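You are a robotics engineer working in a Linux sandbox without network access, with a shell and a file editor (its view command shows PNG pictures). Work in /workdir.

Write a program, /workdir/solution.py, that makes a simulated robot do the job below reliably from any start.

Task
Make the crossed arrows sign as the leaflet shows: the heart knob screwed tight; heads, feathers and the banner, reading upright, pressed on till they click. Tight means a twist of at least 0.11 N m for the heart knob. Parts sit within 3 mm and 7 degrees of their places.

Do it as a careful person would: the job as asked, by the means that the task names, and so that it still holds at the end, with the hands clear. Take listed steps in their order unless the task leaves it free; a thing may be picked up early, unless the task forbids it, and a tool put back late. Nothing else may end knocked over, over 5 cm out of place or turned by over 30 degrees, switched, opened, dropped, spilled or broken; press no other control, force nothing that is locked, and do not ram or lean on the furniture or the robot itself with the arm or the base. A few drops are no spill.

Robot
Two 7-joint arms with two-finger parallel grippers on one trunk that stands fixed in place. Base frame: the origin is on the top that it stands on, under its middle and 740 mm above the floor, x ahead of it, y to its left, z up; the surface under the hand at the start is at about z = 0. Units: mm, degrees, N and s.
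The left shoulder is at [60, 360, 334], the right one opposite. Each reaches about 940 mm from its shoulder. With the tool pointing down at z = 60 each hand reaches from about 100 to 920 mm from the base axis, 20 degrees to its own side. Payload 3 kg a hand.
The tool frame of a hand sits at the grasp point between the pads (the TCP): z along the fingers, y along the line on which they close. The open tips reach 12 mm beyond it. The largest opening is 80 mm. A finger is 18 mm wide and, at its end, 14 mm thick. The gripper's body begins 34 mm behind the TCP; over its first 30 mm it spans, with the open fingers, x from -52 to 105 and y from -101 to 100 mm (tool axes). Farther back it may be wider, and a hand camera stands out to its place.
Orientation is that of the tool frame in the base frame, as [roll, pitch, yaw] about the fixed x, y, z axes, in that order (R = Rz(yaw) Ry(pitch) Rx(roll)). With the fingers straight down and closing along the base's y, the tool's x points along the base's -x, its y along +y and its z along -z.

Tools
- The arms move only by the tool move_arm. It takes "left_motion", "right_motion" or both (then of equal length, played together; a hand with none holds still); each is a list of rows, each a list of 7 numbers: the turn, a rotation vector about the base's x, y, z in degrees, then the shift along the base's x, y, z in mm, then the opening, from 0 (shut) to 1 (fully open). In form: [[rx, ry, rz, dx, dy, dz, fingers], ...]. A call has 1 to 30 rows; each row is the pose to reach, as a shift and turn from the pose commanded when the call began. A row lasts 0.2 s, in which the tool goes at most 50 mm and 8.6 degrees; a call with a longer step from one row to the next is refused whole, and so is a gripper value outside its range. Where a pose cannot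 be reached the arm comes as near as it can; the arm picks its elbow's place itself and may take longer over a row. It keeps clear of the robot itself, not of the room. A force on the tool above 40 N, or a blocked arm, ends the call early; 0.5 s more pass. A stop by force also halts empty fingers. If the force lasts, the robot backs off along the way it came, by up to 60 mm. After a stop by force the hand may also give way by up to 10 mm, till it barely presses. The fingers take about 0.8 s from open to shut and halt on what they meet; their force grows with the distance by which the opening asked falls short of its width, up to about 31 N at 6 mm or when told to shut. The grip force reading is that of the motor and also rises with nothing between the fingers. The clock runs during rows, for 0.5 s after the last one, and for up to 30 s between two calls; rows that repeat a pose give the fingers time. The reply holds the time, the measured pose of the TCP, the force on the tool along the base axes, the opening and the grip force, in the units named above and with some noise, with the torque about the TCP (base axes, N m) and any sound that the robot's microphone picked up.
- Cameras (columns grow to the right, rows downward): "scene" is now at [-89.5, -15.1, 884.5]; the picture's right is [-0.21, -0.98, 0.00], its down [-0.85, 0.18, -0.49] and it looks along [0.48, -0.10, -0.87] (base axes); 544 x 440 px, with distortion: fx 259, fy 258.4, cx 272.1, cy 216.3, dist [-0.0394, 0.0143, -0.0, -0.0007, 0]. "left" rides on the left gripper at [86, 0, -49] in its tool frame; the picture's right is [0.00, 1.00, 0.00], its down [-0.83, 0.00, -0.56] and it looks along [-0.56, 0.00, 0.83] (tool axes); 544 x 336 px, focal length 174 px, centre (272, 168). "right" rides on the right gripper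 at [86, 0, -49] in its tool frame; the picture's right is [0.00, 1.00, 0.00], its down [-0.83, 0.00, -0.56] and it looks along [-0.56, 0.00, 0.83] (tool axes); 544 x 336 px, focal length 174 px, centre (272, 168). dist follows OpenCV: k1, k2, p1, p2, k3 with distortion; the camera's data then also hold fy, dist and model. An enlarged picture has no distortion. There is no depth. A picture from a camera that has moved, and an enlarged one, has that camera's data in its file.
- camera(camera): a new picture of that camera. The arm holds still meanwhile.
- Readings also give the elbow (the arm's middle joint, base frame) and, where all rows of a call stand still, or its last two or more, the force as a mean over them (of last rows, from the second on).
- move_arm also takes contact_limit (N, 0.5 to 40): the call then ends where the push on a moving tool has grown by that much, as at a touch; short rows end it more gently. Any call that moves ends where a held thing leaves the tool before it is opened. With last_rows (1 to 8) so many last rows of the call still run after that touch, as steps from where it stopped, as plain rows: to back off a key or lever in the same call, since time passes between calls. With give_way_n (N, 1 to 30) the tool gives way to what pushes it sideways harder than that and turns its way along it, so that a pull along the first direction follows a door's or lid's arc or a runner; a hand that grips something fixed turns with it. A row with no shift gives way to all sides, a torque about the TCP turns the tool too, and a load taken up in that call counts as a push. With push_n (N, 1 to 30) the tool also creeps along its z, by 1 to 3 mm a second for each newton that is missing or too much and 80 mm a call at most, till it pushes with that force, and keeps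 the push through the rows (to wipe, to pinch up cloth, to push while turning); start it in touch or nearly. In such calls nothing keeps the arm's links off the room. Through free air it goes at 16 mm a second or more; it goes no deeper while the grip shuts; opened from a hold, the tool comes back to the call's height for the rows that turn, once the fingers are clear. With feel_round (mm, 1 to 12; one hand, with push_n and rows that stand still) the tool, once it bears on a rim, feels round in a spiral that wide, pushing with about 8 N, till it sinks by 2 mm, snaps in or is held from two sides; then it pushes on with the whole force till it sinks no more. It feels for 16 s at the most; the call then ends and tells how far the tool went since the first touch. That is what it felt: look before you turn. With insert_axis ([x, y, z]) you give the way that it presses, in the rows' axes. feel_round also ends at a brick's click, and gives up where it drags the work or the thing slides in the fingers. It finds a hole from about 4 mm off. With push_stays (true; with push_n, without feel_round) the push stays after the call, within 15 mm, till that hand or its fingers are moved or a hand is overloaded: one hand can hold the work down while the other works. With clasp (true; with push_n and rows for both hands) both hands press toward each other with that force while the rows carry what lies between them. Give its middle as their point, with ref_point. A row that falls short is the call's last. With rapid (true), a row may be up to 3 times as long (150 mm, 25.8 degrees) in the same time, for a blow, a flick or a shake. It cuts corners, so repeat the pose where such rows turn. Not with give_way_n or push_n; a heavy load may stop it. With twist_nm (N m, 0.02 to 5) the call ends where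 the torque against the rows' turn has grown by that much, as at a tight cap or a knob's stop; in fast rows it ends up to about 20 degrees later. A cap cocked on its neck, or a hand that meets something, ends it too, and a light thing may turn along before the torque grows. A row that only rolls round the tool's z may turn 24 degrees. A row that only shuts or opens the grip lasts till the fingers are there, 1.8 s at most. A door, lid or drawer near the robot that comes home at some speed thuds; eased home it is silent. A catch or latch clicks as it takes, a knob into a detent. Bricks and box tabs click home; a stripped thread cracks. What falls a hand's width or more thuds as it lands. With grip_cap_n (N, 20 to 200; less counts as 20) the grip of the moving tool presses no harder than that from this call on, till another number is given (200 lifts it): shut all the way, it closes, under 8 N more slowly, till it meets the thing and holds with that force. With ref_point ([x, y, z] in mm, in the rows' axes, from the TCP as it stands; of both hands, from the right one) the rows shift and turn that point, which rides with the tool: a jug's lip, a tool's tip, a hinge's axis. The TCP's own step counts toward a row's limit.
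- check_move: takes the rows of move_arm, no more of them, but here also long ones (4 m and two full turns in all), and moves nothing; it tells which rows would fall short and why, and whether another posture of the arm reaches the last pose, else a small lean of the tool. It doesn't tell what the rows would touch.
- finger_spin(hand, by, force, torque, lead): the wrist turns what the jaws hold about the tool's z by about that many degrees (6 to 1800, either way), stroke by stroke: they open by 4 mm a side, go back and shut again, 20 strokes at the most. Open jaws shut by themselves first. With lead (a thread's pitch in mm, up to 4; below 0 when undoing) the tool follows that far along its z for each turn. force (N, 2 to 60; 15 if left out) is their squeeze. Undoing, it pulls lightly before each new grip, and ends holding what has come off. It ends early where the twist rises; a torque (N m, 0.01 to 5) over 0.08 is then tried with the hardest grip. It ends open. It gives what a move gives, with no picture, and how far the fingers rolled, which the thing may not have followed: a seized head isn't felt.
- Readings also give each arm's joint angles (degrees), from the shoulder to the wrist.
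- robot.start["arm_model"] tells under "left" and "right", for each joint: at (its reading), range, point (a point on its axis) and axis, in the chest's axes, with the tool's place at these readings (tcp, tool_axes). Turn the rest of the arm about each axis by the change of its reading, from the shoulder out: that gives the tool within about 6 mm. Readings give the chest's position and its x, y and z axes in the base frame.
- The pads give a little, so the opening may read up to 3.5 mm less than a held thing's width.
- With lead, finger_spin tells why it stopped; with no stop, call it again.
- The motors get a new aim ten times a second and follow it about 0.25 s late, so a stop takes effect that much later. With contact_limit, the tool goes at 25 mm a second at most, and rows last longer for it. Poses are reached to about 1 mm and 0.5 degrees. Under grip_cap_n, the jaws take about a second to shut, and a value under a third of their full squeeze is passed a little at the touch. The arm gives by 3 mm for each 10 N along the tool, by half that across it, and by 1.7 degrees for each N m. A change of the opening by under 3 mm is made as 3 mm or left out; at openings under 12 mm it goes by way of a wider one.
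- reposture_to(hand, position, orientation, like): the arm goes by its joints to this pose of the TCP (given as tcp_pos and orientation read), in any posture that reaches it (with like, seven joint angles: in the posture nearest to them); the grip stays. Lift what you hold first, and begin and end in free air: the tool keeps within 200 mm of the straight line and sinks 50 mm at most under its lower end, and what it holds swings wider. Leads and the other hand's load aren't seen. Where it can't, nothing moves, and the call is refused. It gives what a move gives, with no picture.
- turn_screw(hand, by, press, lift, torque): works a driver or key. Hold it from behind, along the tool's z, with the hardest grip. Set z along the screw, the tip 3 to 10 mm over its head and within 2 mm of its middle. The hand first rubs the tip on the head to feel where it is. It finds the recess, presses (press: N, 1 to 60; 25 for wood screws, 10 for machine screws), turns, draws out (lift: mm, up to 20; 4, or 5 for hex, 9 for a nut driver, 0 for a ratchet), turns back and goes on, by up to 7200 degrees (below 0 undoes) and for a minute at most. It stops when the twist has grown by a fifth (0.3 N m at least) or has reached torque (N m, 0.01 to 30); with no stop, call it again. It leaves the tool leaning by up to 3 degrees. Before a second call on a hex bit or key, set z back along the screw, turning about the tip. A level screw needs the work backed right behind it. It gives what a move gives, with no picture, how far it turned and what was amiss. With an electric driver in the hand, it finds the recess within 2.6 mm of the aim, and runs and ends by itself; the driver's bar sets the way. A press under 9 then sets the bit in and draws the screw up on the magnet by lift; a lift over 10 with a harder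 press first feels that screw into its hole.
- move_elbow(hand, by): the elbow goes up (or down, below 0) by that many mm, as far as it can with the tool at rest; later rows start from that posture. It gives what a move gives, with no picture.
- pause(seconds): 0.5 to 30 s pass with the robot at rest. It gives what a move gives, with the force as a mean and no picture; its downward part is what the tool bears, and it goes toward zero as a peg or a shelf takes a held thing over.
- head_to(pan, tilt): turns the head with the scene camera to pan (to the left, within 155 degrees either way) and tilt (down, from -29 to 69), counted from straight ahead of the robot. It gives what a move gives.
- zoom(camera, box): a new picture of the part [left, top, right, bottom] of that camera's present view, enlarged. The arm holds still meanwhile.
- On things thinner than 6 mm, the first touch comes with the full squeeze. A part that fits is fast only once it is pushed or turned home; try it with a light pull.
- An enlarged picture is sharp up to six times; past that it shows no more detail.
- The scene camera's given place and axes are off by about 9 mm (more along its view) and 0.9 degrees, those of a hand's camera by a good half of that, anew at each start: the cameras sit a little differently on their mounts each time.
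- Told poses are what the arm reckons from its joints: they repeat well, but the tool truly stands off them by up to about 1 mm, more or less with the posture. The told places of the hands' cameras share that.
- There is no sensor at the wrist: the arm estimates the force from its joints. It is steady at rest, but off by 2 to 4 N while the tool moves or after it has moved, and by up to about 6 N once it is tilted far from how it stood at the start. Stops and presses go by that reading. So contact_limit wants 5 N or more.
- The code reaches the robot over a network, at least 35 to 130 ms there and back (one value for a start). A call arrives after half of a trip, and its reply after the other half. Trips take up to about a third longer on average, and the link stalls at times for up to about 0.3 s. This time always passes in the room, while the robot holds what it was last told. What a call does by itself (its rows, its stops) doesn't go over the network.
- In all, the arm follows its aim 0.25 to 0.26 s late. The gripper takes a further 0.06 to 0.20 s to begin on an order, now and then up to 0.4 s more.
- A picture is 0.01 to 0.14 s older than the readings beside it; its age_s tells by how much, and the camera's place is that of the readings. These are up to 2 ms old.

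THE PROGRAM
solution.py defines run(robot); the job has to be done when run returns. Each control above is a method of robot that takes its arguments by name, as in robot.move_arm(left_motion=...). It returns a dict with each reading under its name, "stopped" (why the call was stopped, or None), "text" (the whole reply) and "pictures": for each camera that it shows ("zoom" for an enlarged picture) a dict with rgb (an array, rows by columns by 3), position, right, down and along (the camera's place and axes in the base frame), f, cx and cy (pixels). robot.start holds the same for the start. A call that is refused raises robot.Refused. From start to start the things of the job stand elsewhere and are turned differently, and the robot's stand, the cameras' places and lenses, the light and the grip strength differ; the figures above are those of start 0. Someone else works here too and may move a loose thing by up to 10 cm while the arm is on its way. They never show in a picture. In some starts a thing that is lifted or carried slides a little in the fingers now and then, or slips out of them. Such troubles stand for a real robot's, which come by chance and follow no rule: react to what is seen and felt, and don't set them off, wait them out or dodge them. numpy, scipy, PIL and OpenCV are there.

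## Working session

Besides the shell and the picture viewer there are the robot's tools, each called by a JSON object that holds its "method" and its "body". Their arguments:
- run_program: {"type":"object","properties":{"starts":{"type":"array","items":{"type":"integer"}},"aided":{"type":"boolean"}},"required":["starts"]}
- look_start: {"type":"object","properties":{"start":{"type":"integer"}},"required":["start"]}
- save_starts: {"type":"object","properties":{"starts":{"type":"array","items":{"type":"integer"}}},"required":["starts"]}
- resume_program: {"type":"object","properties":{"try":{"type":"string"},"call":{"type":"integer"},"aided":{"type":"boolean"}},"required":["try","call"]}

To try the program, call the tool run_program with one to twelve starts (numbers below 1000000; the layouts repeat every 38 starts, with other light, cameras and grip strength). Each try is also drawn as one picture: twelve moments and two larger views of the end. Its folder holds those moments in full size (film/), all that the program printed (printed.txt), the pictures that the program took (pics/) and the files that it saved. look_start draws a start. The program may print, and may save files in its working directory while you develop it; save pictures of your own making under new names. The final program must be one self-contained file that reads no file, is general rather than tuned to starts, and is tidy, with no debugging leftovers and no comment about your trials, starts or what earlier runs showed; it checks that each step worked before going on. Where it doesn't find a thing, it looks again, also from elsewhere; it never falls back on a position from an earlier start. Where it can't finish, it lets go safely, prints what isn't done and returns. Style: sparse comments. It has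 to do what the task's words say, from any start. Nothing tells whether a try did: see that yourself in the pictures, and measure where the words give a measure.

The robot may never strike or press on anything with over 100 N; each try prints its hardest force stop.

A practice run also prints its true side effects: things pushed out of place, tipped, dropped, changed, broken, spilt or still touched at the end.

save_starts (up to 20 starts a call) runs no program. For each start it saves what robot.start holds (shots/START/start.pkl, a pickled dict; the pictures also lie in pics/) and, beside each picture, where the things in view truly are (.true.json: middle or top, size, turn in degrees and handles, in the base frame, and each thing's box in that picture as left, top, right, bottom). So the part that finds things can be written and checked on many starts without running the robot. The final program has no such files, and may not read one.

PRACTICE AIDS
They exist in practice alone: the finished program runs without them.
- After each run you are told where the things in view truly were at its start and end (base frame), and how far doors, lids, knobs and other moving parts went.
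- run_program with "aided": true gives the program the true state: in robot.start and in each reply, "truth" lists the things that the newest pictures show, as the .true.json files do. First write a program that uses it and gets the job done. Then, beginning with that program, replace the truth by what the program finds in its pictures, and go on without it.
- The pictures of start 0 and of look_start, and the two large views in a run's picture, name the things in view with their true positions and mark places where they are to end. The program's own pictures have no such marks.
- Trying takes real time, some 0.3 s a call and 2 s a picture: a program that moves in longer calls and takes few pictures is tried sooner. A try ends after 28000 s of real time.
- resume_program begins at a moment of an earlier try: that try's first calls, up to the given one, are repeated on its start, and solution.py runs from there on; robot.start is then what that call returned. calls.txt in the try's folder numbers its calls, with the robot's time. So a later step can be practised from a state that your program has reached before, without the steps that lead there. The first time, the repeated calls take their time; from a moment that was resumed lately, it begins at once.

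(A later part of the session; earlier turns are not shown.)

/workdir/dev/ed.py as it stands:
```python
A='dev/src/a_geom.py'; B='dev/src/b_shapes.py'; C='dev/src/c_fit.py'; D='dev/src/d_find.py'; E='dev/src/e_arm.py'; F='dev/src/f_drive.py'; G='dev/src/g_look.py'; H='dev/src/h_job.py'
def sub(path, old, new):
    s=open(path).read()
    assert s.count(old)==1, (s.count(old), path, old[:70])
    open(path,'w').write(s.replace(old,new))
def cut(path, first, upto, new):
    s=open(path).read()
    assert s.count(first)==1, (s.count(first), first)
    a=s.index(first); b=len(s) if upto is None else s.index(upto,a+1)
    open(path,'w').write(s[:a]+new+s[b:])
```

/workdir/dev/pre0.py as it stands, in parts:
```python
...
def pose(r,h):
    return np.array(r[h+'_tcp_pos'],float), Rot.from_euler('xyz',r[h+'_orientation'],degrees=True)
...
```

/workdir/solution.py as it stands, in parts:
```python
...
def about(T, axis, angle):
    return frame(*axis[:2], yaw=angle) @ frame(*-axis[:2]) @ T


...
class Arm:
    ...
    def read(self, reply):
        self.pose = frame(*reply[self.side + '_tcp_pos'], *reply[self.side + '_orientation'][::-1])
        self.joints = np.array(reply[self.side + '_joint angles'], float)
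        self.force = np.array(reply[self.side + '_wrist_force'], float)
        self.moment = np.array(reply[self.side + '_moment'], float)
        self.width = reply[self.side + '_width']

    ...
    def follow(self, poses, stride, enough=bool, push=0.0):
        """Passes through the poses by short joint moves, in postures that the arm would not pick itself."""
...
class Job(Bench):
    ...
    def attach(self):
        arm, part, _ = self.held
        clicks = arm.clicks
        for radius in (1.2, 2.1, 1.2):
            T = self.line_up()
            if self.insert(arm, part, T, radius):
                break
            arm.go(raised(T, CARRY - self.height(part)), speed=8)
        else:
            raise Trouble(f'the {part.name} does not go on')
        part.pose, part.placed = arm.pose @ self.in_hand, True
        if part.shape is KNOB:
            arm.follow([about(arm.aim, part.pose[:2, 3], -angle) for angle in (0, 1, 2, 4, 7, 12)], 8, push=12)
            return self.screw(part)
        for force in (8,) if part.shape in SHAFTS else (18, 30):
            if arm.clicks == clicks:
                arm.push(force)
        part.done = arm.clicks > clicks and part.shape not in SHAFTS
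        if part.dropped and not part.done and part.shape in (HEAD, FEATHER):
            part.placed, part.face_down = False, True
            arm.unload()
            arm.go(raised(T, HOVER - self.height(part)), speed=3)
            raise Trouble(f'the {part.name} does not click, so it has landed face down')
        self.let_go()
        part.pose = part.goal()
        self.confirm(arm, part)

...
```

```bash
cd /workdir; grep -v "# DEBUG$" dev/src/g_look.py
```

```text
# ---------------------------------------------------------------- the kit, and where it is

TILTS = 0, 15, 30, 45, -10, -20, -27


def tip_depth(tilt):
    """How far the fingertips reach below the TCP."""
    return 12 * np.cos(np.radians(tilt)) + 9 * np.sin(np.radians(abs(tilt)))


def grips_on(shape, mounting, spare):
    """Grips from (x, y, turn, height that the fingertips stay above). Spare and tilted ones only move a part aside."""
    grips, pad = [], lattice((-9, -50), (9, 50), 0.2)
    for (x, y, yaw, floor), half_turn, tilt in itertools.product([*mounting, *spare], (0, 180), TILTS):
        level = frame(x, y, 0, yaw + half_turn)
        across = pad[shape.height_at(apply(level, pad)) > floor + 1][:, 1]
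        height = floor + 2 + tip_depth(0 if shape is KNOB else tilt)
        pose = level @ tool(0, (across.min() + across.max()) / 2, height, 0, tilt)
        grips.append(Grip(pose, np.ptp(across) + 0.6, tilt, (x, y, yaw, floor) in mounting and not tilt))
    return grips


def tilting(shape, grip, angle):
    """The grip with a way on which the hand tilts by this angle, with the part and itself just clear of the table."""
    way = []
    for turn, gap in zip(np.linspace(0, angle, 8), (0, 3, 4, 4, 4, 4, 3, 0.5)):
        T = grip.pose @ frame(pitch=turn)
        lowest = apply(T @ inv(grip.pose), shape.corners)[:, 2].min()
        way.append(raised(T, max(gap - lowest, 12 - apply(T, (-52, 0, -49))[2])))
    return grip._replace(mounts=True, way=way)


def shaft_grips(fallen, side):
    """A fallen shaft is pinched by two of its pegs and rolled over its far edge."""
    rolls = [frame(0, -7 * side, angle / 40, roll=side * angle) @ frame(0, 7 * side) for angle in range(0, 57, 8)]
    pinches = [(tool(x, 17.2 * side, 13.8, -90 * side), width) for x, width in ((-77, 35), (84.5, 18))]
    lifting = grips_on(fallen, (), [(x, 0, 0, 0) for x in (-22, 22, -45, 60)])
    return [Grip(T, width, 0, True, [roll @ T for roll in rolls]) for T, width in pinches] + lifting


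def knob_grips(tipped):
    """A tipped knob is tilted back, as far as the hand can."""
    along = grips_on(tipped, (), [(0, 0, 0, 0)])
    angles = [-grip.pose[1, 1] * min(tipped.angle - 12, 72) for grip in along]
    righting = [tilting(tipped, *way) for way in zip(along, angles) if -28 < way[0].tilt + way[1] < 46]
    high = [(0, 0, 0, 13), (0, 0, 90, 13)] * bool(tipped.height > 35)
    return righting + along + grips_on(tipped, (), [(0, 0, 90, 0), *high])


def flipping_grips(shape):
    """A flat part that lies face down is taken by one end, stood on the other and leant past its balance."""
    ends = [(x, 0, 0, 0) for x in {HEAD: [-25], FEATHER: [-28, 17], BANNER: [-30, 30]}.get(shape, [])]
    inward = [grip for grip in grips_on(shape, (), ends) if grip.pose[0, 3] * grip.pose[0, 0] > 0]
    return [tilting(shape, grip, 106) for grip in inward if grip.tilt < -15]


class Thing:
    """A part of the kit. It belongs at seat, in its host's frame; at spot, fingertips can press it home.

    forms holds the grips for each shape in which it may lie.
    """

    def __init__(self, name, shape, colour, host=None, seat=None, spot=0, grips=(), spare=()):
        self.name, self.shape, self.colour, self.host, self.seat, self.spot = name, shape, colour, host, seat, spot
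        self.pose, self.placed, self.done, self.dropped, self.face_down = None, False, False, False, False
        self.doubts, self.decoys, self.relays, self.seen_closely = Counter(), [], 0, False
        self.upright, self.forms = shape, {shape: grips_on(shape, grips, spare)}
        self.forms.update((fallen, shaft_grips(fallen, side)) for side, fallen in FALLEN.get(shape, {}).items())
        self.forms.update((tipped, knob_grips(tipped)) for tipped in TIPPED if shape is KNOB)
        self.flips = [grip._replace(mounts=False) for grip in self.forms[shape]] + flipping_grips(shape)
        self.extent = np.vstack([form.corners for form in self.forms])

    @property
    def grips(self):
        return self.flips if self.face_down else self.forms[self.shape]

    @property
    def fallen(self):
        return self.face_down or self.shape is not self.upright

    def goal(self):
        return self.host.pose @ self.seat

    def in_place(self, pose):
        """Whether it would stand on its pegs or its stud in this pose, home or not."""
        off = inv(self.goal()) @ pose
        if self.shape is KNOB:
            return norm(off[:2, 3]) < 6 and -10 < off[2, 3] < 2 and lean(off) < 10
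        aligned = lean(off) < 6 and abs(heading(off)) < 4 and not self.fallen
        return aligned and norm(off[:2, 3]) < 2.8 and -4 < off[2, 3] < 6


def kit():
    """The sign, and its parts in the leaflet's order."""
    sign = Thing('sign', SIGN, PINK)
    arrows = [('white', WHITE, SHAFTS[0], 45), ('brown', BROWN, SHAFTS[1], 135)]
    shafts = [Thing(f'{name} shaft', shape, colour, sign, frame(z=18, yaw=yaw), -25,
                    grips=[(x, 0, 0, 0) for x in (-20, 20, -55, 55)],
                    spare=[(-77, 0, 0, 0), (85, 0, 0, 0), (-77, 0, 90, 13.5), (84.5, 0, 90, 13.5)])
              for name, colour, shape, yaw in arrows]
    knob = Thing('heart knob', KNOB, RED, sign, frame(z=38, yaw=26.5), grips=[(0, 0, 45, 12), (0, 0, 135, 12)],
                 spare=[(0, 0, 0, 12), (0, 3, 90, 12), (0, 13, 90, 12),
                        (-6, -6, 45, 12), (6, -6, 135, 12), (3, 3, 45, 12), (-3, 3, 135, 12)])
    heads = [Thing(f'{name} head', HEAD, colour, shaft, frame(95.5, 0, 14), -11, grips=[(-20, 0, 0, 0)],
                   spare=[*[(0, y, 90, 0) for y in (0, -6, 6)], (-30, 0, 0, 0), (-12, 0, 0, 0),
                          *[(x, 0, yaw, 0) for x in (-13, -22) for yaw in (27, -27)]])
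             for (name, colour, _, _), shaft in zip(arrows, shafts)]
    feathers = [Thing(f'{name} feather', FEATHER, colour, shaft, frame(-85, 0, 14), 8, grips=[(8, 0, 0, 0)],
                      spare=[(0, 0, 90, 0), (-10, 0, 0, 0), (-26, 0, 0, 0), (22, 0, 0, 0)])
                for (name, colour, _, _), shaft in zip(arrows, shafts)]
    banner = Thing('banner', BANNER, BLACK, sign, frame(0, -92, 18), grips=[(0, 0, 0, 0)],
                   spare=[(-26, 0, 0, 0), (26, 0, 0, 0)])
    return sign, [*shafts, knob, *heads, *feathers, banner]


class Bench:
    """Keeps track of the room and the kit by the cameras."""
    LOW, HIGH = np.array([0, -950]), np.array([700, 500])

    def __init__(self, robot):
        self.robot, self.room = robot, Room()
        self.sign, self.parts = kit()
        self.arms = [Arm(robot, 'right', self.room, tool(270, -835, 330, 114)),
                     Arm(robot, 'left', self.room, tool(380, 450, 400))]
        self.arms[0].other, self.arms[1].other = self.arms[::-1]

    def assembly(self):
        return [self.sign] + [part for part in self.parts if part.placed]

    def cover(self, thing):
        return [(other.shape, other.pose) for other in self.assembly() if other is not thing and other.pose is not None]

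    def put(self, thing, pose):
        """Notes a thing's pose; what is mounted on it goes along."""
        for part in self.parts:
            if part.placed and part.host is thing:
                self.put(part, pose @ inv(thing.pose) @ part.pose)
        thing.pose = pose

    def match(self, thing, shape, guess, views, loose):
        """The best fit near a rough guess, over the turns that its outline leaves open."""
        spread = (10, 10, 4 * loose, loose, loose, 10)
        if thing is self.sign:
            mounted = [(part.shape, part.colour, inv(thing.pose) @ part.pose) for part in self.assembly()[1:]]
            centred = fit(SIGN, guess, views, (10, 10, 4 * loose, loose / 4, loose / 4, 0), reach=8)[0]
            T, score = sign_turn(centred, views, mounted), -1
            for x, y in ((0, 0), (0, 0), (2.5, 0), (-2.5, 0), (0, 2.5), (0, -2.5)):
                if score < 0.85:
                    guess = frame(*T[:3, 3], heading(T)) @ frame(x, y)
                    cover = [(shape, guess @ seat) for shape, _, seat in mounted]
                    T, score = max((T, score), fit(SIGN, guess, views, (*spread[:5], 2), cover, 4), key=second)
            return T, score
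        rough, turns = (shape, range(0, 360, 30)) if thing.upright is KNOB else (thing.upright, (0,))
        fits = (fit(rough, guess @ frame(yaw=turn), views, spread, self.cover(thing), 7) for turn in turns)
        T, score = max(fits, key=second)
        if shape is BANNER:
            view = max(views, key=lambda view: view.shows(view.project(apply(T, BANNER.corners))).sum())
            T = T @ frame(yaw=180 * (lettering(T, view) < 0))
        if thing.upright in SHAFTS:
            T, score = fit(shape, shaft_ends(T, views, thing.colour), views, spread, self.cover(thing), 4)
        return T, score

    def identify(self, thing, guess, views, loose):
        """The pose, the score and the form that fit best near a rough guess. The upright form is favoured."""
        best = *self.match(thing, thing.upright, guess, views, loose), thing.upright
        bar = best[1] + (0.06 if thing.upright is KNOB else 0.18)
        for form in list(thing.forms)[1:] if thing.pose is not None else ():
            if bar < 0.99:
                T, score = self.match(thing, form, guess, views, loose)
                if score > max(bar, form.proof):
                    best, bar = (T, score, form), score
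        return best

    def recognise(self, thing, views, low=LOW, high=HIGH, arm=None):
        """Looks for a thing in these pictures, and closer with the arm's camera. True if it is found."""
        best, found = {SIGN: 1.15, KNOB: 1.62}.get(thing.upright, 1.33), None
        loose = 0.0 if arm and arm.calibrated else 1.0
        taken = [other.pose[:2, 3] for other in self.assembly() if other is not thing and other.shape is thing.shape]
        levels = (0, -14, 14) if loose and thing is self.sign else (0,)
        guesses = [guess for z in levels for guess in sightings(thing.upright, thing.colour, views, low, high, z)]
        for guess, patch in sorted(guesses, key=second, reverse=True):
            if patch + 1 < best or any(norm(guess[:2, 3] - at) < 25 for at in taken + thing.decoys * (arm is None)):
                continue
            close = [arm.picture(apply(guess, thing.extent * (1.25, 1.25, 1)))] if arm else views
            T, score, shape = self.identify(thing, guess, close, loose)
            if patch + score > best and score > (0.55 if loose else shape.proof):
                best, found, thing.shape = patch + score, T, shape
                if best > 1.6:
                    break
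        if found is not None:
            if thing.pose is None or apart(thing.pose, found)[0] > 35:
                thing.doubts.clear()
            self.put(thing, flat(found))
            thing.seen_closely = not loose
            self.room.vacate(apply(thing.pose, thing.shape.surface(2)) - (25 * loose, 0, 0))
        return found is not None

    def observe(self, arm, thing, radius=130):
        """Finds a thing anew near its last place, from where the arm is."""
        around = thing.pose[:2, 3]
        reach = radius + thing.shape.radius
        view = arm.picture()
        return self.recognise(thing, [view], around - reach, around + reach, arm) or self.aslant(arm, thing, view)

    def aslant(self, arm, thing, view):
        """Looks for a part off the bare table: in its seat, on the sign or across something. True if found."""
        if thing is self.sign or not arm.calibrated:
            return False
        shape, guesses, places = thing.upright, [thing.pose] * bool(thing.pose[2, 3]), [(thing.pose, 5)]
        if self.refine(self.sign, [view], reach=6.0):
            guesses.append(thing.goal())
            places = [(self.sign.pose, 18), (self.sign.pose, 30), *places]
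        for T, z in places:
            guesses += map(first, sightings(shape, thing.colour, [view], T[:2, 3] - 170, T[:2, 3] + 170, z, 2))
        turns = range(0, 360, 40) if shape is KNOB else (0, 180) if shape in SHAFTS else (0,)
        slants = [(0, 0), *arc(0, 0, min(14, 700 / shape.radius), n=4)]
        found, best = None, 0.7

        def coloured(form, T, views):
            colours, seen = sample(views, apply(T, form.surface(3)))
            return colours[seen, thing.colour].sum() / max(1, seen.sum())

        for guess in (guess for guess in guesses if best < 0.92 and coloured(shape, guess, [view]) > 0.2):
            close = [arm.picture(apply(guess, thing.extent * (1.3, 1.3, 1)))]
            for slant, form, yaw in itertools.product(slants, thing.forms, turns):
                T = guess @ frame(0, 0, 0, yaw, *slant)
                for reach in (9, 4):
                    T, score = fit(form, T, close, (8, 8, 6, 10, 10, 20), self.cover(thing), reach)
                if score > max(best, form.proof) and -3 < T[2, 3] < 65 and coloured(form, T, close) > 0.6:
                    found, best, thing.shape = T, score, form
                if best > 0.96 and shape is KNOB:
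                    break
        if found is not None:
            thing.pose = flat(found) if found[2, 3] < 3 and lean(found) < 4 else found
            thing.seen_closely, thing.placed = True, thing.in_place(found)
        return found is not None

    def refine(self, thing, views, spread=(3, 3, 0.3, 0.1, 0.1, 2), reach=4.0, load=()):
        """Fits a thing where it is thought to be. True if it is there."""
        T, score = fit(thing.shape, thing.pose, views, spread, [*self.cover(thing), *load], reach)
        there = score > (0.48 if thing is self.sign else 0.55)
        if there:
            self.put(thing, T if thing.pose[2, 3] else flat(T))
        return there

    def survey(self, things):
        """Looks over the whole table with the scene camera and the parked right hand. Returns what is not found."""
        for arm in sorted(self.arms, key=lambda arm: np.allclose(arm.joints, arm.parked, atol=1)):
            arm.park()
        self.robot.head_to(pan=-15, tilt=62)
        whole = View(self.robot.camera(camera='scene')['pictures']['scene'])
        patches = [np.c_[box(x, x + 395, y, y + 340), np.zeros(4)] for x in (0, 395) for y in (-930, -590, -250, 90)]
        views = [View(enlarged(self.robot, 'scene', whole, patch), whole.table) for patch in patches]
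        if not self.room.table.any():
            self.room.survey([whole, *views])
        missing = [thing for thing in things if not self.recognise(thing, views)]
        if missing:
            view = self.arms[0].picture()
            missing = [thing for thing in missing if not self.recognise(thing, [view], arm=self.arms[0])]
        return missing

    def use(self, arm):
        arm.other.park()
        return arm

    def vantages(self, point, height, arms=None):
        """Poses from which a hand camera sees this point well, the easiest first."""
        options = []
        for arm, yaw, back in itertools.product(arms or self.arms, range(0, 360, 30), (0.3, 0.7)):
            T = frame(*point, yaw=yaw) @ tool(50 - back * height, 0, height)
            options.append((arm.ease(T) + 2 * back + arm.handicap + max(apart(arm.pose, T)) / 400, arm, T))
        return [option[1:] for option in sorted(options, key=first) if option[0] < np.inf]

    def tour(self, thing, count=3):
        """Takes a hand camera to a few sides of a thing's last place, and yields the arm at each."""
        used = []
        for arm, T in self.vantages(thing.pose[:2, 3], 190):
            if len(used) < count and all(apart(T, other)[1] > 80 for other in used):
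                used.append(T)
                try:
                    if not arm.calibrated and thing is not self.sign:
                        self.calibrate(arm)
                    self.use(arm).travel(T)
                except Trouble:
                    continue
                yield arm

    def search(self, thing):
        """Looks near the last place, then over the whole table, then from above patch by patch."""
        if thing.pose is not None:
            if any(self.observe(arm, thing, 200) for arm in self.tour(thing)):
                return
            thing.decoys.append(thing.pose[:2, 3])
        if not self.survey([thing]):
            return
        for x, y in itertools.product((200, 480), (-260, -520, -780, 0, 260)):
            over_table = self.room.bare(lattice((x - 150, y - 150), (x + 150, y + 150), 10)).mean() > 0.1
            for arm, T in self.vantages((x, y), 290)[:int(over_table)]:
                self.use(arm).travel(T)
                if self.recognise(thing, [arm.picture()], arm=arm):
                    return
        raise Trouble(f'the {thing.name} is nowhere to be seen')

    def calibrate(self, arm):
        """Finds how the hand camera really sits, from three sides of the sign."""
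        seen, arm.handicap = [], arm.handicap + 3
        options = [frame(yaw=yaw) @ tool(-back, side, z) for yaw in range(0, 360, 30)
                   for back, side, z in ((35, 40, 170), (70, -40, 210), (150, 0, 210))]
        for _ in range(9):
            poses = [frame(*self.sign.pose[:2, 3]) @ T for T in options]
            costs = [arm.ease(T) + norm(option[:2, 3]) / 100
                     + sum(4 * max(0, 1 - apart(T, view.hand[0])[1] / 110) for view, _ in seen)
                     for T, option in zip(poses, options)]
            if min(costs) == np.inf:
                break
            options.pop(int(np.argmin(costs)))
            self.use(arm).travel(poses[np.argmin(costs)])
            if not self.observe(arm, self.sign):
                seen = []
                self.search(self.sign)
                continue
            view = arm.picture(apply(self.sign.pose, SIGN.corners))
            T, score = self.match(self.sign, SIGN, self.sign.pose, [view], 1.0)
            T, score = fit(SIGN, T, [view], (5, 5, 5, 1, 1, 1), self.cover(self.sign), 1.5)
            seen = seen[-2:] + [(view, T)] * int(score > 0.7)
            if len(seen) == 3 and self.solve_mount(arm, seen):
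                return
        raise Trouble(f'the {arm.side} camera could not be calibrated')

    def solve_mount(self, arm, seen):
        rim, guess = np.c_[arc(0, 0, 110, n=8), np.full(8, 18)], self.sign.pose

        def misses(p):
            sign = apply(guess @ frame(p[6], p[7], 0, p[8]), rim)
            off = [apply(view.told @ twist(p[:6]) @ inv(view.pose) @ T, rim) - sign for view, T in seen]
            return np.r_[np.ravel(off), p[:6] / (6, 6, 6, 0.7, 0.7, 0.7)]

        p = optimize.least_squares(misses, np.zeros(9)).x
        error = np.abs(misses(p)[:-6]).max()
        if error < 0.8:
            arm.mount, arm.calibrated, arm.handicap = twist(p[:6]), True, 0.0
            self.put(self.sign, guess @ frame(p[6], p[7], 0, p[8]))
            self.sign.seen_closely = True
            arm.picture()
        return arm.calibrated
```

```bash
cd /workdir; python3 - <<'P'
exec(open('dev/ed.py').read())
sub(G,'''"""The sign, and its parts in the leaflet's order."""''','''"""The sign, and its parts in the leaflet's order. The knob goes on askew, so as to stand upright when tight."""''')
sub(H,"""            arm.follow([about(arm.aim, part.pose[:2, 3], -angle) for angle in (0, 1, 2, 4, 7, 12)], 8, push=12)
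""","""            gentle_start = [about(arm.aim, part.pose[:2, 3], -angle) for angle in (0, 1, 2, 4, 7, 12)]
            arm.follow(gentle_start, 8, push=12)
""")
P
dev/final.sh; cp solution.py dev/clean_054.py; rm -rf dev/src_054; cp -r dev/src dev/src_054
```

```text
undefined set()
unused set()
unread attrs set()
2222 lines; 0 over 120; 0 over 130; False 7 prints
```

{"method": "run_program", "body": {"starts": [1104,1106,1108,1109,1111,1112,1114,1115,1117,1118,1119,1171]}}

```text
start 1104: the program ran to its end; ended at 1001 s after 801 calls; force stops 0; side effects: none; picture: runs/054_start1104/film.png
truly, at the start (base frame, mm): round sign middle [342.0, -309.0, 21.0], turned -92.0 degrees; white arrow shaft middle [399.0, -66.0, 12.0], turned 92.0 degrees; brown arrow shaft middle [454.0, -575.0, 12.0], turned -62.0 degrees; white arrow head middle [266.0, -504.0, 5.0], turned -66.0 degrees; white arrow feather middle [328.0, 24.0, 5.0], turned 30.0 degrees; brown arrow head middle [107.0, -207.0, 5.0], turned -142.0 degrees; brown arrow feather middle [313.0, -719.0, 5.0], turned -170.0 degrees; heart knob middle [163.0, -485.0, 13.0], turned -158.0 degrees; word banner middle [232.0, -618.0, 5.0], turned 138.0 degrees; leaflet middle [628.0, -318.0, 133.0], turned -90.0 degrees; red short wedge block middle [421.0, 133.0, 9.0], turned -3.0 degrees; pink long wedge block middle [428.0, 206.0, 9.0], turned 4.0 degrees
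truly, at the end (base frame, mm): round sign middle [344.0, -316.0, 21.0], turned -100.0 degrees; white arrow shaft middle [344.0, -316.0, 30.0], turned -55.0 degrees; brown arrow shaft middle [344.0, -316.0, 30.0], turned 35.0 degrees; white arrow head middle [399.0, -394.0, 37.0], turned -55.0 degrees; white arrow feather middle [295.0, -247.0, 37.0], turned -55.0 degrees; brown arrow head middle [422.0, -261.0, 37.0], turned 35.0 degrees; brown arrow feather middle [274.0, -365.0, 37.0], turned 35.0 degrees; heart knob middle [343.0, -318.0, 45.0], turned -26.0 degrees; word banner middle [253.0, -301.0, 23.0], turned -100.0 degrees; quilt frame middle [358.0, 455.0, 18.0], turned -90.0 degrees; leaflet middle [632.0, 455.0, 133.0], turned -90.0 degrees; white square block middle [428.0, 277.0, 9.0], turned -176.0 degrees; pink long wedge block middle [428.0, 631.0, 9.0], turned 177.0 degrees; teal wide slant block middle [283.0, 277.0, 9.0], turned -176.0 degrees
truly, parts that move: light switch rocker turns from -7 (shut) to 7 (open) degrees: 7 at the start, 7 to 7 on the way, 7 at the end
Setback: the right hand did not arrive (stopped in row 5 (right hand): the held thing left the tool; the commanded pose is now the measured one).
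The sign is finished.

start 1106: the program ran to its end; ended at 263 s after 156 calls; force stops 0; side effects: none; picture: runs/054_start1106/film.png
truly, at the start (base frame, mm): round sign middle [325.0, -47.0, 21.0], turned -88.0 degrees; white arrow shaft middle [443.0, 200.0, 12.0], turned -82.0 degrees; brown arrow shaft middle [305.0, -251.0, 12.0], turned -11.0 degrees; white arrow head middle [376.0, -393.0, 5.0], turned -11.0 degrees; white arrow feather middle [274.0, 244.0, 5.0], turned -147.0 degrees; brown arrow head middle [135.0, 64.0, 5.0], turned 24.0 degrees; brown arrow feather middle [251.0, -455.0, 5.0], turned 175.0 degrees; heart knob middle [185.0, -368.0, 13.0], turned -63.0 degrees; word banner middle [492.0, -398.0, 5.0], turned -21.0 degrees; leaflet middle [582.0, -65.0, 133.0], turned -90.0 degrees; light switch rocker middle [684.0, -500.0, 453.0], turned to 7.0 degrees (shut -7.0, open 7.0)
truly, at the end (base frame, mm): round sign middle [325.0, -48.0, 21.0], turned -88.0 degrees; white arrow shaft middle [325.0, -48.0, 30.0], turned -43.0 degrees; brown arrow shaft middle [324.0, -48.0, 30.0], turned 47.0 degrees; white arrow head middle [376.0, -393.0, 5.0], turned -11.0 degrees; white arrow feather middle [274.0, 244.0, 5.0], turned -147.0 degrees; brown arrow head middle [135.0, 64.0, 5.0], turned 24.0 degrees; brown arrow feather middle [251.0, -455.0, 5.0], turned 175.0 degrees; heart knob middle [166.0, -431.0, 13.0], turned -77.0 degrees; word banner middle [492.0, -398.0, 5.0], turned -21.0 degrees; pink long wedge block middle [378.0, 456.0, 9.0], turned 4.0 degrees; red short wedge block middle [371.0, 383.0, 9.0], turned -3.0 degrees; white square block middle [378.0, 527.0, 9.0], turned -176.0 degrees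; red square block middle [233.0, 454.0, 9.0], turned -178.0 degrees; pink slim slant block middle [233.0, 381.0, 9.0], turned 4.0 degrees; teal wide slant block middle [233.0, 527.0, 9.0], turned -176.0 degrees
truly, parts that move: light switch rocker turns from -7 (shut) to 7 (open) degrees: 7 at the start, 7 to 7 on the way, 7 at the end
Setback: the heart knob does not lie as was thought.
Setback: the heart knob is out of reach.
Setback: the heart knob is out of reach.
Setback: the heart knob is out of reach.
Setback: the heart knob is out of reach.
Setback: the heart knob is out of reach.
Setback: the heart knob is out of reach.
Setback: the heart knob is out of reach.
Setback: the heart knob is out of reach.
Setback: the heart knob is out of reach.
Setback: the heart knob is out of reach.
Setback: the heart knob is out of reach.
Not done: heart knob, white head, brown head, white feather, brown feather, banner.

start 1108: the program ran to its end; ended at 747 s after 660 calls; force stops 0; side effects: none; picture: runs/054_start1108/film.png
truly, at the start (base frame, mm): round sign middle [374.0, -13.0, 21.0], turned -84.0 degrees; white arrow shaft middle [202.0, 182.0, 12.0], turned 179.0 degrees; brown arrow shaft middle [377.0, -191.0, 12.0], turned 1.0 degrees; white arrow head middle [304.0, -303.0, 5.0], turned -120.0 degrees; white arrow feather middle [401.0, 230.0, 5.0], turned -76.0 degrees; brown arrow head middle [268.0, 337.0, 5.0], turned 94.0 degrees; brown arrow feather middle [404.0, -308.0, 5.0], turned 28.0 degrees; heart knob middle [358.0, -417.0, 13.0], turned 49.0 degrees; word banner middle [210.0, -224.0, 5.0], turned -119.0 degrees; leaflet middle [632.0, 7.0, 133.0], turned -91.0 degrees; light switch rocker middle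 [734.0, -450.0, 453.0], turned to 7.0 degrees (shut -7.0, open 7.0)
truly, at the end (base frame, mm): round sign middle [374.0, -19.0, 21.0], turned -87.0 degrees; white arrow shaft middle [374.0, -19.0, 29.0], turned -42.0 degrees; brown arrow shaft middle [374.0, -19.0, 29.0], turned 48.0 degrees; white arrow head middle [445.0, -83.0, 37.0], turned -43.0 degrees; white arrow feather middle [312.0, 39.0, 37.0], turned -42.0 degrees; brown arrow head middle [438.0, 52.0, 37.0], turned 48.0 degrees; brown arrow feather middle [317.0, -81.0, 37.0], turned 47.0 degrees; heart knob middle [373.0, -19.0, 45.0], turned -90.0 degrees; word banner middle [282.0, -23.0, 23.0], turned -87.0 degrees; red short wedge block middle [422.0, 433.0, 9.0], turned -3.0 degrees; pink long wedge block middle [428.0, 506.0, 9.0], turned 4.0 degrees; pink slim slant block middle [283.0, 431.0, 9.0], turned 4.0 degrees; red square block middle [283.0, 504.0, 9.0], turned -178.0 degrees; white square block middle [428.0, 577.0, 9.0], turned -176.0 degrees; teal wide slant block middle [283.0, 577.0, 9.0], turned -176.0 degrees
truly, parts that move: light switch rocker turns from -7 (shut) to 7 (open) degrees: 7 at the start, 7 to 7 on the way, 7 at the end
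Setback: the knob is not where it was left.
The sign is finished.

start 1109: the program ran to its end; ended at 809 s after 675 calls; force stops 0; side effects: none; picture: runs/054_start1109/film.png
truly, at the start (base frame, mm): round sign middle [325.0, -470.0, 21.0], turned -90.0 degrees; white arrow shaft middle [320.0, -297.0, 12.0], turned 0.0 degrees; brown arrow shaft middle [338.0, -642.0, 12.0], turned 10.0 degrees; white arrow head middle [188.0, -674.0, 5.0], turned 4.0 degrees; white arrow feather middle [392.0, -199.0, 5.0], turned -37.0 degrees; brown arrow head middle [228.0, -224.0, 5.0], turned 171.0 degrees; brown arrow feather middle [357.0, -842.0, 5.0], turned 15.0 degrees; heart knob middle [433.0, -752.0, 13.0], turned -164.0 degrees; word banner middle [88.0, -758.0, 5.0], turned -153.0 degrees; red short wedge block middle [372.0, -17.0, 9.0], turned -3.0 degrees; pink long wedge block middle [378.0, 56.0, 9.0], turned 4.0 degrees; white square block middle [378.0, 127.0, 9.0], turned -176.0 degrees; leaflet middle [565.0, -448.0, 133.0], turned -88.0 degrees; pink slim slant block middle [233.0, -19.0, 9.0], turned 4.0 degrees; red square block middle [233.0, 54.0, 9.0], turned -178.0 degrees; leaflet middle [582.0, 305.0, 133.0], turned -90.0 degrees
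truly, at the end (base frame, mm): round sign middle [324.0, -471.0, 21.0], turned -90.0 degrees; white arrow shaft middle [325.0, -471.0, 30.0], turned -45.0 degrees; brown arrow shaft middle [325.0, -470.0, 29.0], turned 45.0 degrees; white arrow head middle [392.0, -539.0, 37.0], turned -45.0 degrees; white arrow feather middle [265.0, -410.0, 37.0], turned -46.0 degrees; brown arrow head middle [392.0, -403.0, 37.0], turned 45.0 degrees; brown arrow feather middle [264.0, -530.0, 37.0], turned 45.0 degrees; heart knob middle [323.0, -471.0, 45.0], turned -88.0 degrees; word banner middle [232.0, -470.0, 23.0], turned -91.0 degrees; pink long wedge block middle [378.0, 481.0, 9.0], turned 177.0 degrees; leaflet middle [582.0, 305.0, 133.0], turned -90.0 degrees; pink slim slant block middle [378.0, 556.0, 9.0], turned 177.0 degrees; quilt frame middle [308.0, 305.0, 18.0], turned -90.0 degrees; teal wide slant block middle [378.0, 629.0, 9.0], turned 2.0 degrees; red short wedge block middle [226.0, 554.0, 9.0], turned -178.0 degrees; light switch rocker middle [684.0, -900.0, 453.0], turned to 7.0 degrees (shut -7.0, open 7.0)
truly, parts that move: light switch rocker turns from -7 (shut) to 7 (open) degrees: 7 at the start, 7 to 7 on the way, 7 at the end
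The sign is finished.

start 1111: the program ran to its end; ended at 723 s after 603 calls; force stops 0; side effects: none; picture: runs/054_start1111/film.png
truly, at the start (base frame, mm): round sign middle [254.0, 21.0, 21.0], turned -92.0 degrees; white arrow shaft middle [271.0, 176.0, 12.0], turned -179.0 degrees; brown arrow shaft middle [305.0, -195.0, 12.0], turned -12.0 degrees; white arrow head middle [395.0, -312.0, 5.0], turned -1.0 degrees; white arrow feather middle [433.0, 201.0, 5.0], turned 80.0 degrees; brown arrow head middle [286.0, 265.0, 5.0], turned -79.0 degrees; brown arrow feather middle [461.0, 47.0, 5.0], turned -34.0 degrees; heart knob middle [491.0, -324.0, 13.0], turned -140.0 degrees; word banner middle [430.0, -52.0, 5.0], turned 129.0 degrees; leaflet middle [627.0, -25.0, 133.0], turned -92.0 degrees; red short wedge block middle [422.0, 433.0, 9.0], turned -3.0 degrees
truly, at the end (base frame, mm): round sign middle [255.0, 21.0, 21.0], turned -94.0 degrees; white arrow shaft middle [255.0, 21.0, 29.0], turned -49.0 degrees; brown arrow shaft middle [255.0, 21.0, 29.0], turned 41.0 degrees; white arrow head middle [318.0, -51.0, 37.0], turned -49.0 degrees; white arrow feather middle [199.0, 85.0, 37.0], turned -49.0 degrees; brown arrow head middle [327.0, 84.0, 37.0], turned 41.0 degrees; brown arrow feather middle [191.0, -35.0, 37.0], turned 41.0 degrees; heart knob middle [253.0, 21.0, 45.0], turned -93.0 degrees; word banner middle [163.0, 27.0, 23.0], turned -94.0 degrees; red short wedge block middle [422.0, 433.0, 9.0], turned -3.0 degrees; pink long wedge block middle [428.0, 506.0, 9.0], turned 4.0 degrees; pink slim slant block middle [283.0, 431.0, 9.0], turned 4.0 degrees; red square block middle [283.0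, 504.0, 9.0], turned -178.0 degrees; white square block middle [428.0, 577.0, 9.0], turned -176.0 degrees; teal wide slant block middle [283.0, 577.0, 9.0], turned -176.0 degrees
truly, parts that move: light switch rocker turns from -7 (shut) to 7 (open) degrees: 7 at the start, 7 to 7 on the way, 7 at the end
Setback: the brown head does not lie as was thought.
The sign is finished.

start 1112: the program ran to its end; ended at 799 s after 663 calls; force stops 0; side effects: none; picture: runs/054_start1112/film.png
truly, at the start (base frame, mm): round sign middle [363.0, -62.0, 21.0], turned -94.0 degrees; white arrow shaft middle [300.0, 185.0, 12.0], turned 86.0 degrees; brown arrow shaft middle [210.0, -235.0, 12.0], turned 9.0 degrees; white arrow head middle [419.0, -376.0, 5.0], turned -2.0 degrees; white arrow feather middle [544.0, 221.0, 5.0], turned -23.0 degrees; brown arrow head middle [420.0, 199.0, 5.0], turned -179.0 degrees; brown arrow feather middle [427.0, -243.0, 5.0], turned -5.0 degrees; heart knob middle [230.0, -361.0, 13.0], turned 59.0 degrees; word banner middle [509.0, -359.0, 5.0], turned 179.0 degrees; light switch rocker middle [734.0, -500.0, 453.0], turned to 7.0 degrees (shut -7.0, open 7.0); leaflet middle [632.0, -65.0, 133.0], turned -90.0 degrees
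truly, at the end (base frame, mm): round sign middle [349.0, -53.0, 21.0], turned -98.0 degrees; white arrow shaft middle [349.0, -53.0, 30.0], turned -53.0 degrees; brown arrow shaft middle [349.0, -53.0, 29.0], turned 37.0 degrees; white arrow head middle [407.0, -129.0, 37.0], turned -53.0 degrees; white arrow feather middle [299.0, 15.0, 37.0], turned -53.0 degrees; brown arrow head middle [426.0, 4.0, 37.0], turned 37.0 degrees; brown arrow feather middle [281.0, -104.0, 37.0], turned 37.0 degrees; heart knob middle [348.0, -53.0, 45.0], turned -90.0 degrees; word banner middle [258.0, -40.0, 23.0], turned -99.0 degrees; pink long wedge block middle [428.0, 456.0, 9.0], turned 4.0 degrees; red short wedge block middle [421.0, 383.0, 9.0], turned -3.0 degrees; white square block middle [428.0, 527.0, 9.0], turned -176.0 degrees; red square block middle [283.0, 454.0, 9.0], turned -178.0 degrees; pink slim slant block middle [283.0, 381.0, 9.0], turned 4.0 degrees; teal wide slant block middle [283.0, 527.0, 9.0], turned -176.0 degrees
truly, parts that move: light switch rocker turns from -7 (shut) to 7 (open) degrees: 7 at the start, 7 to 7 on the way, 7 at the end
Setback: the heart knob is not held as it should be.
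The sign is finished.

start 1114: the program ran to its end; ended at 766 s after 592 calls; force stops 0; side effects: none; picture: runs/054_start1114/film.png
truly, at the start (base frame, mm): round sign middle [314.0, -2.0, 21.0], turned -93.0 degrees; white arrow shaft middle [387.0, 170.0, 12.0], turned -7.0 degrees; brown arrow shaft middle [355.0, -182.0, 12.0], turned 9.0 degrees; white arrow head middle [67.0, -217.0, 5.0], turned -38.0 degrees; white arrow feather middle [109.0, 95.0, 5.0], turned 49.0 degrees; brown arrow head middle [412.0, 270.0, 5.0], turned -25.0 degrees; brown arrow feather middle [387.0, -299.0, 5.0], turned -39.0 degrees; heart knob middle [434.0, -406.0, 13.0], turned 55.0 degrees; word banner middle [146.0, -201.0, 5.0], turned 79.0 degrees; leaflet middle [615.0, -6.0, 133.0], turned -92.0 degrees; light switch rocker middle [734.0, -450.0, 453.0], turned to 7.0 degrees (shut -7.0, open 7.0)
truly, at the end (base frame, mm): round sign middle [319.0, -2.0, 21.0], turned -94.0 degrees; white arrow shaft middle [319.0, -2.0, 29.0], turned -49.0 degrees; brown arrow shaft middle [319.0, -2.0, 29.0], turned 41.0 degrees; white arrow head middle [381.0, -74.0, 37.0], turned -49.0 degrees; white arrow feather middle [263.0, 62.0, 37.0], turned -49.0 degrees; brown arrow head middle [391.0, 61.0, 37.0], turned 41.0 degrees; brown arrow feather middle [255.0, -58.0, 37.0], turned 41.0 degrees; heart knob middle [317.0, -2.0, 45.0], turned -95.0 degrees; word banner middle [227.0, 5.0, 23.0], turned -95.0 degrees; red short wedge block middle [422.0, 433.0, 9.0], turned -3.0 degrees; pink long wedge block middle [428.0, 506.0, 9.0], turned 4.0 degrees; pink slim slant block middle [283.0, 431.0, 9.0], turned 4.0 degrees; red square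 block middle [283.0, 504.0, 9.0], turned -178.0 degrees; white square block middle [428.0, 577.0, 9.0], turned -176.0 degrees; teal wide slant block middle [283.0, 577.0, 9.0], turned -176.0 degrees
truly, parts that move: light switch rocker turns from -7 (shut) to 7 (open) degrees: 7 at the start, 7 to 7 on the way, 7 at the end
The sign is finished.

start 1115: the program ran to its end; ended at 843 s after 634 calls; force stops 0; side effects: none; picture: runs/054_start1115/film.png
truly, at the start (base frame, mm): round sign middle [360.0, 11.0, 21.0], turned 3.0 degrees; white arrow shaft middle [411.0, 220.0, 12.0], turned 11.0 degrees; brown arrow shaft middle [361.0, -223.0, 12.0], turned 151.0 degrees; white arrow head middle [177.0, 34.0, 5.0], turned 169.0 degrees; white arrow feather middle [111.0, 158.0, 5.0], turned -116.0 degrees; brown arrow head middle [179.0, 286.0, 5.0], turned -70.0 degrees; brown arrow feather middle [344.0, -356.0, 5.0], turned 145.0 degrees; heart knob middle [150.0, -103.0, 13.0], turned -51.0 degrees; word banner middle [467.0, -351.0, 5.0], turned -62.0 degrees; leaflet middle [632.0, -15.0, 133.0], turned -90.0 degrees; light switch rocker middle [734.0, -450.0, 453.0], turned to 7.0 degrees (shut -7.0, open 7.0)
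truly, at the end (base frame, mm): round sign middle [364.0, 4.0, 21.0], turned -2.0 degrees; white arrow shaft middle [365.0, 3.0, 29.0], turned 44.0 degrees; brown arrow shaft middle [365.0, 3.0, 29.0], turned 133.0 degrees; white arrow head middle [434.0, 69.0, 37.0], turned 43.0 degrees; white arrow feather middle [303.0, -55.0, 37.0], turned 43.0 degrees; brown arrow head middle [299.0, 73.0, 37.0], turned 133.0 degrees; brown arrow feather middle [423.0, -58.0, 37.0], turned 134.0 degrees; heart knob middle [364.0, 2.0, 45.0], turned -4.0 degrees; word banner middle [362.0, -88.0, 23.0], turned -1.0 degrees; red short wedge block middle [421.0, 433.0, 9.0], turned -3.0 degrees; pink long wedge block middle [428.0, 506.0, 9.0], turned 4.0 degrees; pink slim slant block middle [283.0, 431.0, 9.0], turned 4.0 degrees; red square block middle [283.0, 504.0, 9.0], turned -178.0 degrees; white square block middle [428.0, 577.0, 9.0], turned -176.0 degrees; teal wide slant block middle [283.0, 577.0, 9.0], turned -176.0 degrees
truly, parts that move: light switch rocker turns from -7 (shut) to 7 (open) degrees: 7 at the start, 7 to 7 on the way, 7 at the end
Setback: the heart knob does not lie as was thought.
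The sign is finished.

start 1117: the program ran to its end; ended at 873 s after 736 calls; force stops 0; side effects: none; picture: runs/054_start1117/film.png
truly, at the start (base frame, mm): round sign middle [356.0, -336.0, 21.0], turned -88.0 degrees; white arrow shaft middle [294.0, -138.0, 12.0], turned -14.0 degrees; brown arrow shaft middle [234.0, -719.0, 12.0], turned -18.0 degrees; white arrow head middle [189.0, -620.0, 5.0], turned -34.0 degrees; white arrow feather middle [335.0, 6.0, 5.0], turned -129.0 degrees; brown arrow head middle [226.0, -51.0, 5.0], turned 49.0 degrees; brown arrow feather middle [300.0, -616.0, 5.0], turned 7.0 degrees; heart knob middle [438.0, -560.0, 13.0], turned 3.0 degrees; word banner middle [551.0, -656.0, 5.0], turned -106.0 degrees; leaflet middle [618.0, -341.0, 133.0], turned -88.0 degrees; red short wedge block middle [421.0, 133.0, 9.0], turned -3.0 degrees; pink long wedge block middle [428.0, 206.0, 9.0], turned 4.0 degrees
truly, at the end (base frame, mm): round sign middle [359.0, -333.0, 21.0], turned -88.0 degrees; white arrow shaft middle [360.0, -333.0, 29.0], turned -43.0 degrees; brown arrow shaft middle [359.0, -333.0, 29.0], turned 47.0 degrees; white arrow head middle [429.0, -399.0, 37.0], turned -43.0 degrees; white arrow feather middle [298.0, -275.0, 37.0], turned -43.0 degrees; brown arrow head middle [425.0, -264.0, 37.0], turned 47.0 degrees; brown arrow feather middle [301.0, -395.0, 37.0], turned 46.0 degrees; heart knob middle [358.0, -333.0, 45.0], turned -89.0 degrees; word banner middle [268.0, -336.0, 23.0], turned -89.0 degrees; quilt frame middle [358.0, 455.0, 18.0], turned -90.0 degrees; leaflet middle [632.0, 455.0, 133.0], turned -90.0 degrees; white square block middle [428.0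, 277.0, 9.0], turned -176.0 degrees; pink long wedge block middle [428.0, 631.0, 9.0], turned 177.0 degrees; teal wide slant block middle [283.0, 277.0, 9.0], turned -176.0 degrees
truly, parts that move: light switch rocker turns from -7 (shut) to 7 (open) degrees: 7 at the start, 7 to 7 on the way, 7 at the end
Setback: the heart knob does not lie as was thought.
The sign is finished.

start 1118: the program ran to its end; ended at 713 s after 492 calls; force stops 0; side effects: none; picture: runs/054_start1118/film.png
truly, at the start (base frame, mm): round sign middle [349.0, -422.0, 21.0], turned 11.0 degrees; white arrow shaft middle [252.0, -239.0, 12.0], turned -5.0 degrees; brown arrow shaft middle [515.0, -739.0, 12.0], turned -115.0 degrees; white arrow head middle [403.0, -649.0, 5.0], turned -148.0 degrees; white arrow feather middle [390.0, -58.0, 5.0], turned -1.0 degrees; brown arrow head middle [313.0, -142.0, 5.0], turned 115.0 degrees; brown arrow feather middle [195.0, -671.0, 5.0], turned -74.0 degrees; heart knob middle [304.0, -735.0, 13.0], turned 113.0 degrees; word banner middle [113.0, -774.0, 5.0], turned -133.0 degrees; leaflet middle [627.0, -369.0, 133.0], turned -88.0 degrees; red short wedge block middle [422.0, 33.0, 9.0], turned -3.0 degrees; pink long wedge block middle [428.0, 106.0, 9.0], turned 4.0 degrees; white square block middle [428.0, 177.0, 9.0], turned -176.0 degrees; pink slim slant block middle [283.0, 31.0, 9.0], turned 4.0 degrees; red square block middle [283.0, 104.0, 9.0], turned -178.0 degrees
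truly, at the end (base frame, mm): round sign middle [252.0, -430.0, 21.0], turned 10.0 degrees; white arrow shaft middle [252.0, -429.0, 30.0], turned 55.0 degrees; brown arrow shaft middle [252.0, -429.0, 30.0], turned 145.0 degrees; white arrow head middle [307.0, -351.0, 37.0], turned 54.0 degrees; white arrow feather middle [390.0, -58.0, 5.0], turned -1.0 degrees; brown arrow head middle [313.0, -142.0, 5.0], turned 115.0 degrees; brown arrow feather middle [195.0, -671.0, 5.0], turned -74.0 degrees; word banner middle [113.0, -774.0, 5.0], turned -133.0 degrees; quilt frame middle [358.0, 355.0, 18.0], turned -90.0 degrees; pink long wedge block middle [428.0, 531.0, 9.0], turned 177.0 degrees; leaflet middle [632.0, 355.0, 133.0], turned -90.0 degrees; pink slim slant block middle [428.0, 606.0, 9.0], turned 177.0 degrees; red short wedge block middle [276.0, 604.0, 9.0], turned -178.0 degrees
truly, parts that move: light switch rocker turns from -7 (shut) to 7 (open) degrees: 7 at the start, 7 to 7 on the way, 7 at the end
Setback: the right hand did not arrive (stopped in row 4 (right hand): the held thing left the tool; the commanded pose is now the measured one).
Setback: the knob cannot be turned from here.
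Setback: the knob is out of reach.
Setback: the knob is out of reach.
Setback: the knob is out of reach.
Setback: the knob is out of reach.
Setback: the knob is out of reach.
Setback: the knob is out of reach.
Setback: the knob is out of reach.
Setback: the knob is out of reach.
Setback: the knob is out of reach.
Setback: the knob is out of reach.
Setback: the seat of the brown head is out of reach.
Setback: the seat of the brown head is out of reach.
Setback: the seat of the brown head is out of reach.
Setback: the seat of the brown head is out of reach.
Setback: the seat of the brown head is out of reach.
Setback: the seat of the brown head is out of reach.
Setback: the seat of the brown head is out of reach.
Setback: the seat of the brown head is out of reach.
Setback: the seat of the brown head is out of reach.
Setback: the seat of the brown head is out of reach.
Setback: the seat of the brown head is out of reach.
Setback: the seat of the brown head is out of reach.
Not done: heart knob, brown head, white feather, brown feather, banner.

start 1119: the program ran to its end; ended at 1679 s after 1393 calls; force stops 1, the hardest at 84 N; side effects: ca plaque is still touched; picture: runs/054_start1119/film.png
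truly, at the start (base frame, mm): round sign middle [351.0, -36.0, 21.0], turned -88.0 degrees; white arrow shaft middle [202.0, 203.0, 12.0], turned 154.0 degrees; brown arrow shaft middle [377.0, -191.0, 12.0], turned 3.0 degrees; white arrow head middle [546.0, -355.0, 5.0], turned -41.0 degrees; white arrow feather middle [430.0, 346.0, 5.0], turned -57.0 degrees; brown arrow head middle [287.0, 368.0, 5.0], turned -88.0 degrees; brown arrow feather middle [118.0, -190.0, 5.0], turned -2.0 degrees; heart knob middle [311.0, -378.0, 13.0], turned -21.0 degrees; word banner middle [225.0, -244.0, 5.0], turned 55.0 degrees; leaflet middle [613.0, -25.0, 133.0], turned -85.0 degrees; light switch rocker middle [734.0, -450.0, 453.0], turned to 7.0 degrees (shut -7.0, open 7.0); red short wedge block middle [421.0, 433.0, 9.0], turned -3.0 degrees
truly, at the end (base frame, mm): round sign middle [154.0, -28.0, 44.0], turned -60.0 degrees; white arrow shaft middle [156.0, -29.0, 53.0], turned -14.0 degrees; brown arrow shaft middle [156.0, -28.0, 53.0], turned 76.0 degrees; white arrow head middle [248.0, -51.0, 41.0], turned -13.0 degrees; white arrow feather middle [77.0, -9.0, 78.0], turned -14.0 degrees; brown arrow head middle [180.0, 64.0, 60.0], turned 76.0 degrees; brown arrow feather middle [137.0, -111.0, 60.0], turned 76.0 degrees; heart knob middle [157.0, -30.0, 68.0], turned -56.0 degrees; word banner middle [77.0, -76.0, 60.0], turned -60.0 degrees; red short wedge block middle [421.0, 433.0, 9.0], turned -3.0 degrees; pink long wedge block middle [428.0, 506.0, 9.0], turned 4.0 degrees; pink slim slant block middle [283.0, 431.0, 9.0], turned 4.0 degrees; red square block middle [283.0, 504.0, 9.0], turned -178.0 degrees; white square block middle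 [428.0, 577.0, 9.0], turned -176.0 degrees; teal wide slant block middle [283.0, 577.0, 9.0], turned -176.0 degrees
truly, parts that move: light switch rocker turns from -7 (shut) to 7 (open) degrees: 7 at the start, 7 to 7 on the way, 7 at the end
Setback: the brown head does not sit right.
Setback: there is no room to lay down the brown head.
Setback: the right arm was stopped (stopped (right hand): the held thing left the tool; the commanded pose is now the measured one).
Setback: there is no room to lay down the brown head.
Setback: the right arm was stopped (stopped (right hand): the held thing left the tool; the commanded pose is now the measured one).
Setback: there is no room to lay down the brown head.
Setback: the right arm was stopped (stopped (right hand): the held thing left the tool; the commanded pose is now the measured one).
Setback: there is no room to lay down the brown head.
Setback: the right arm was stopped (stopped (right hand): the held thing left the tool; the commanded pose is now the measured one).
Setback: the left arm was stopped (stopped (left hand): the held thing left the tool; the commanded pose is now the measured one).
Setback: there is no room to lay down the brown head.
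Setback: the right arm was stopped (stopped (right hand): the held thing left the tool; the commanded pose is now the measured one).
Setback: the left arm was stopped (stopped (left hand): the force on the tool passed its limit at 84 N (the readings are from after the stop); the commanded pose is now the measured one).
Setback: there is no room to lay down the brown head.
Setback: the left arm was stopped (stopped (left hand): the held thing left the tool; the commanded pose is now the measured one).
Setback: the left arm was stopped (stopped (left hand): the held thing left the tool; the commanded pose is now the measured one).
Setback: the left arm was stopped (stopped (left hand): the held thing left the tool; the commanded pose is now the measured one).
Setback: the brown head is nowhere to be seen.
Not done: brown head.

start 1171: the program ran to its end; ended at 701 s after 590 calls; force stops 0; side effects: none; picture: runs/054_start1171/film.png
truly, at the start (base frame, mm): round sign middle [322.0, -35.0, 21.0], turned -87.0 degrees; white arrow shaft middle [323.0, 146.0, 12.0], turned 4.0 degrees; brown arrow shaft middle [415.0, -217.0, 12.0], turned 7.0 degrees; white arrow head middle [170.0, -268.0, 5.0], turned -162.0 degrees; white arrow feather middle [317.0, 254.0, 5.0], turned 14.0 degrees; brown arrow head middle [203.0, 276.0, 5.0], turned 122.0 degrees; brown arrow feather middle [399.0, -295.0, 5.0], turned -111.0 degrees; heart knob middle [312.0, -333.0, 13.0], turned -107.0 degrees; word banner middle [554.0, -376.0, 5.0], turned -75.0 degrees; leaflet middle [612.0, 32.0, 133.0], turned -90.0 degrees; light switch rocker middle [734.0, -450.0, 453.0], turned to 7.0 degrees (shut -7.0, open 7.0)
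truly, at the end (base frame, mm): round sign middle [323.0, -40.0, 21.0], turned -88.0 degrees; white arrow shaft middle [323.0, -40.0, 29.0], turned -43.0 degrees; brown arrow shaft middle [323.0, -40.0, 29.0], turned 47.0 degrees; white arrow head middle [393.0, -105.0, 37.0], turned -43.0 degrees; white arrow feather middle [261.0, 18.0, 37.0], turned -43.0 degrees; brown arrow head middle [388.0, 30.0, 37.0], turned 47.0 degrees; brown arrow feather middle [265.0, -102.0, 37.0], turned 47.0 degrees; heart knob middle [321.0, -40.0, 45.0], turned -86.0 degrees; word banner middle [231.0, -43.0, 23.0], turned -87.0 degrees; red short wedge block middle [422.0, 433.0, 9.0], turned -3.0 degrees; pink long wedge block middle [428.0, 506.0, 9.0], turned 4.0 degrees; pink slim slant block middle [283.0, 431.0, 9.0], turned 4.0 degrees; red square block middle [283.0, 504.0, 9.0], turned -178.0 degrees; white square block middle [428.0, 577.0, 9.0], turned -176.0 degrees; teal wide slant block middle [283.0, 577.0, 9.0], turned -176.0 degrees
truly, parts that move: light switch rocker turns from -7 (shut) to 7 (open) degrees: 7 at the start, 7 to 7 on the way, 7 at the end
Setback: the left hand did not arrive (stopped (left hand): the arm was blocked (arm near the robot's body); the commanded pose is now the measured one).
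The sign is finished.
```

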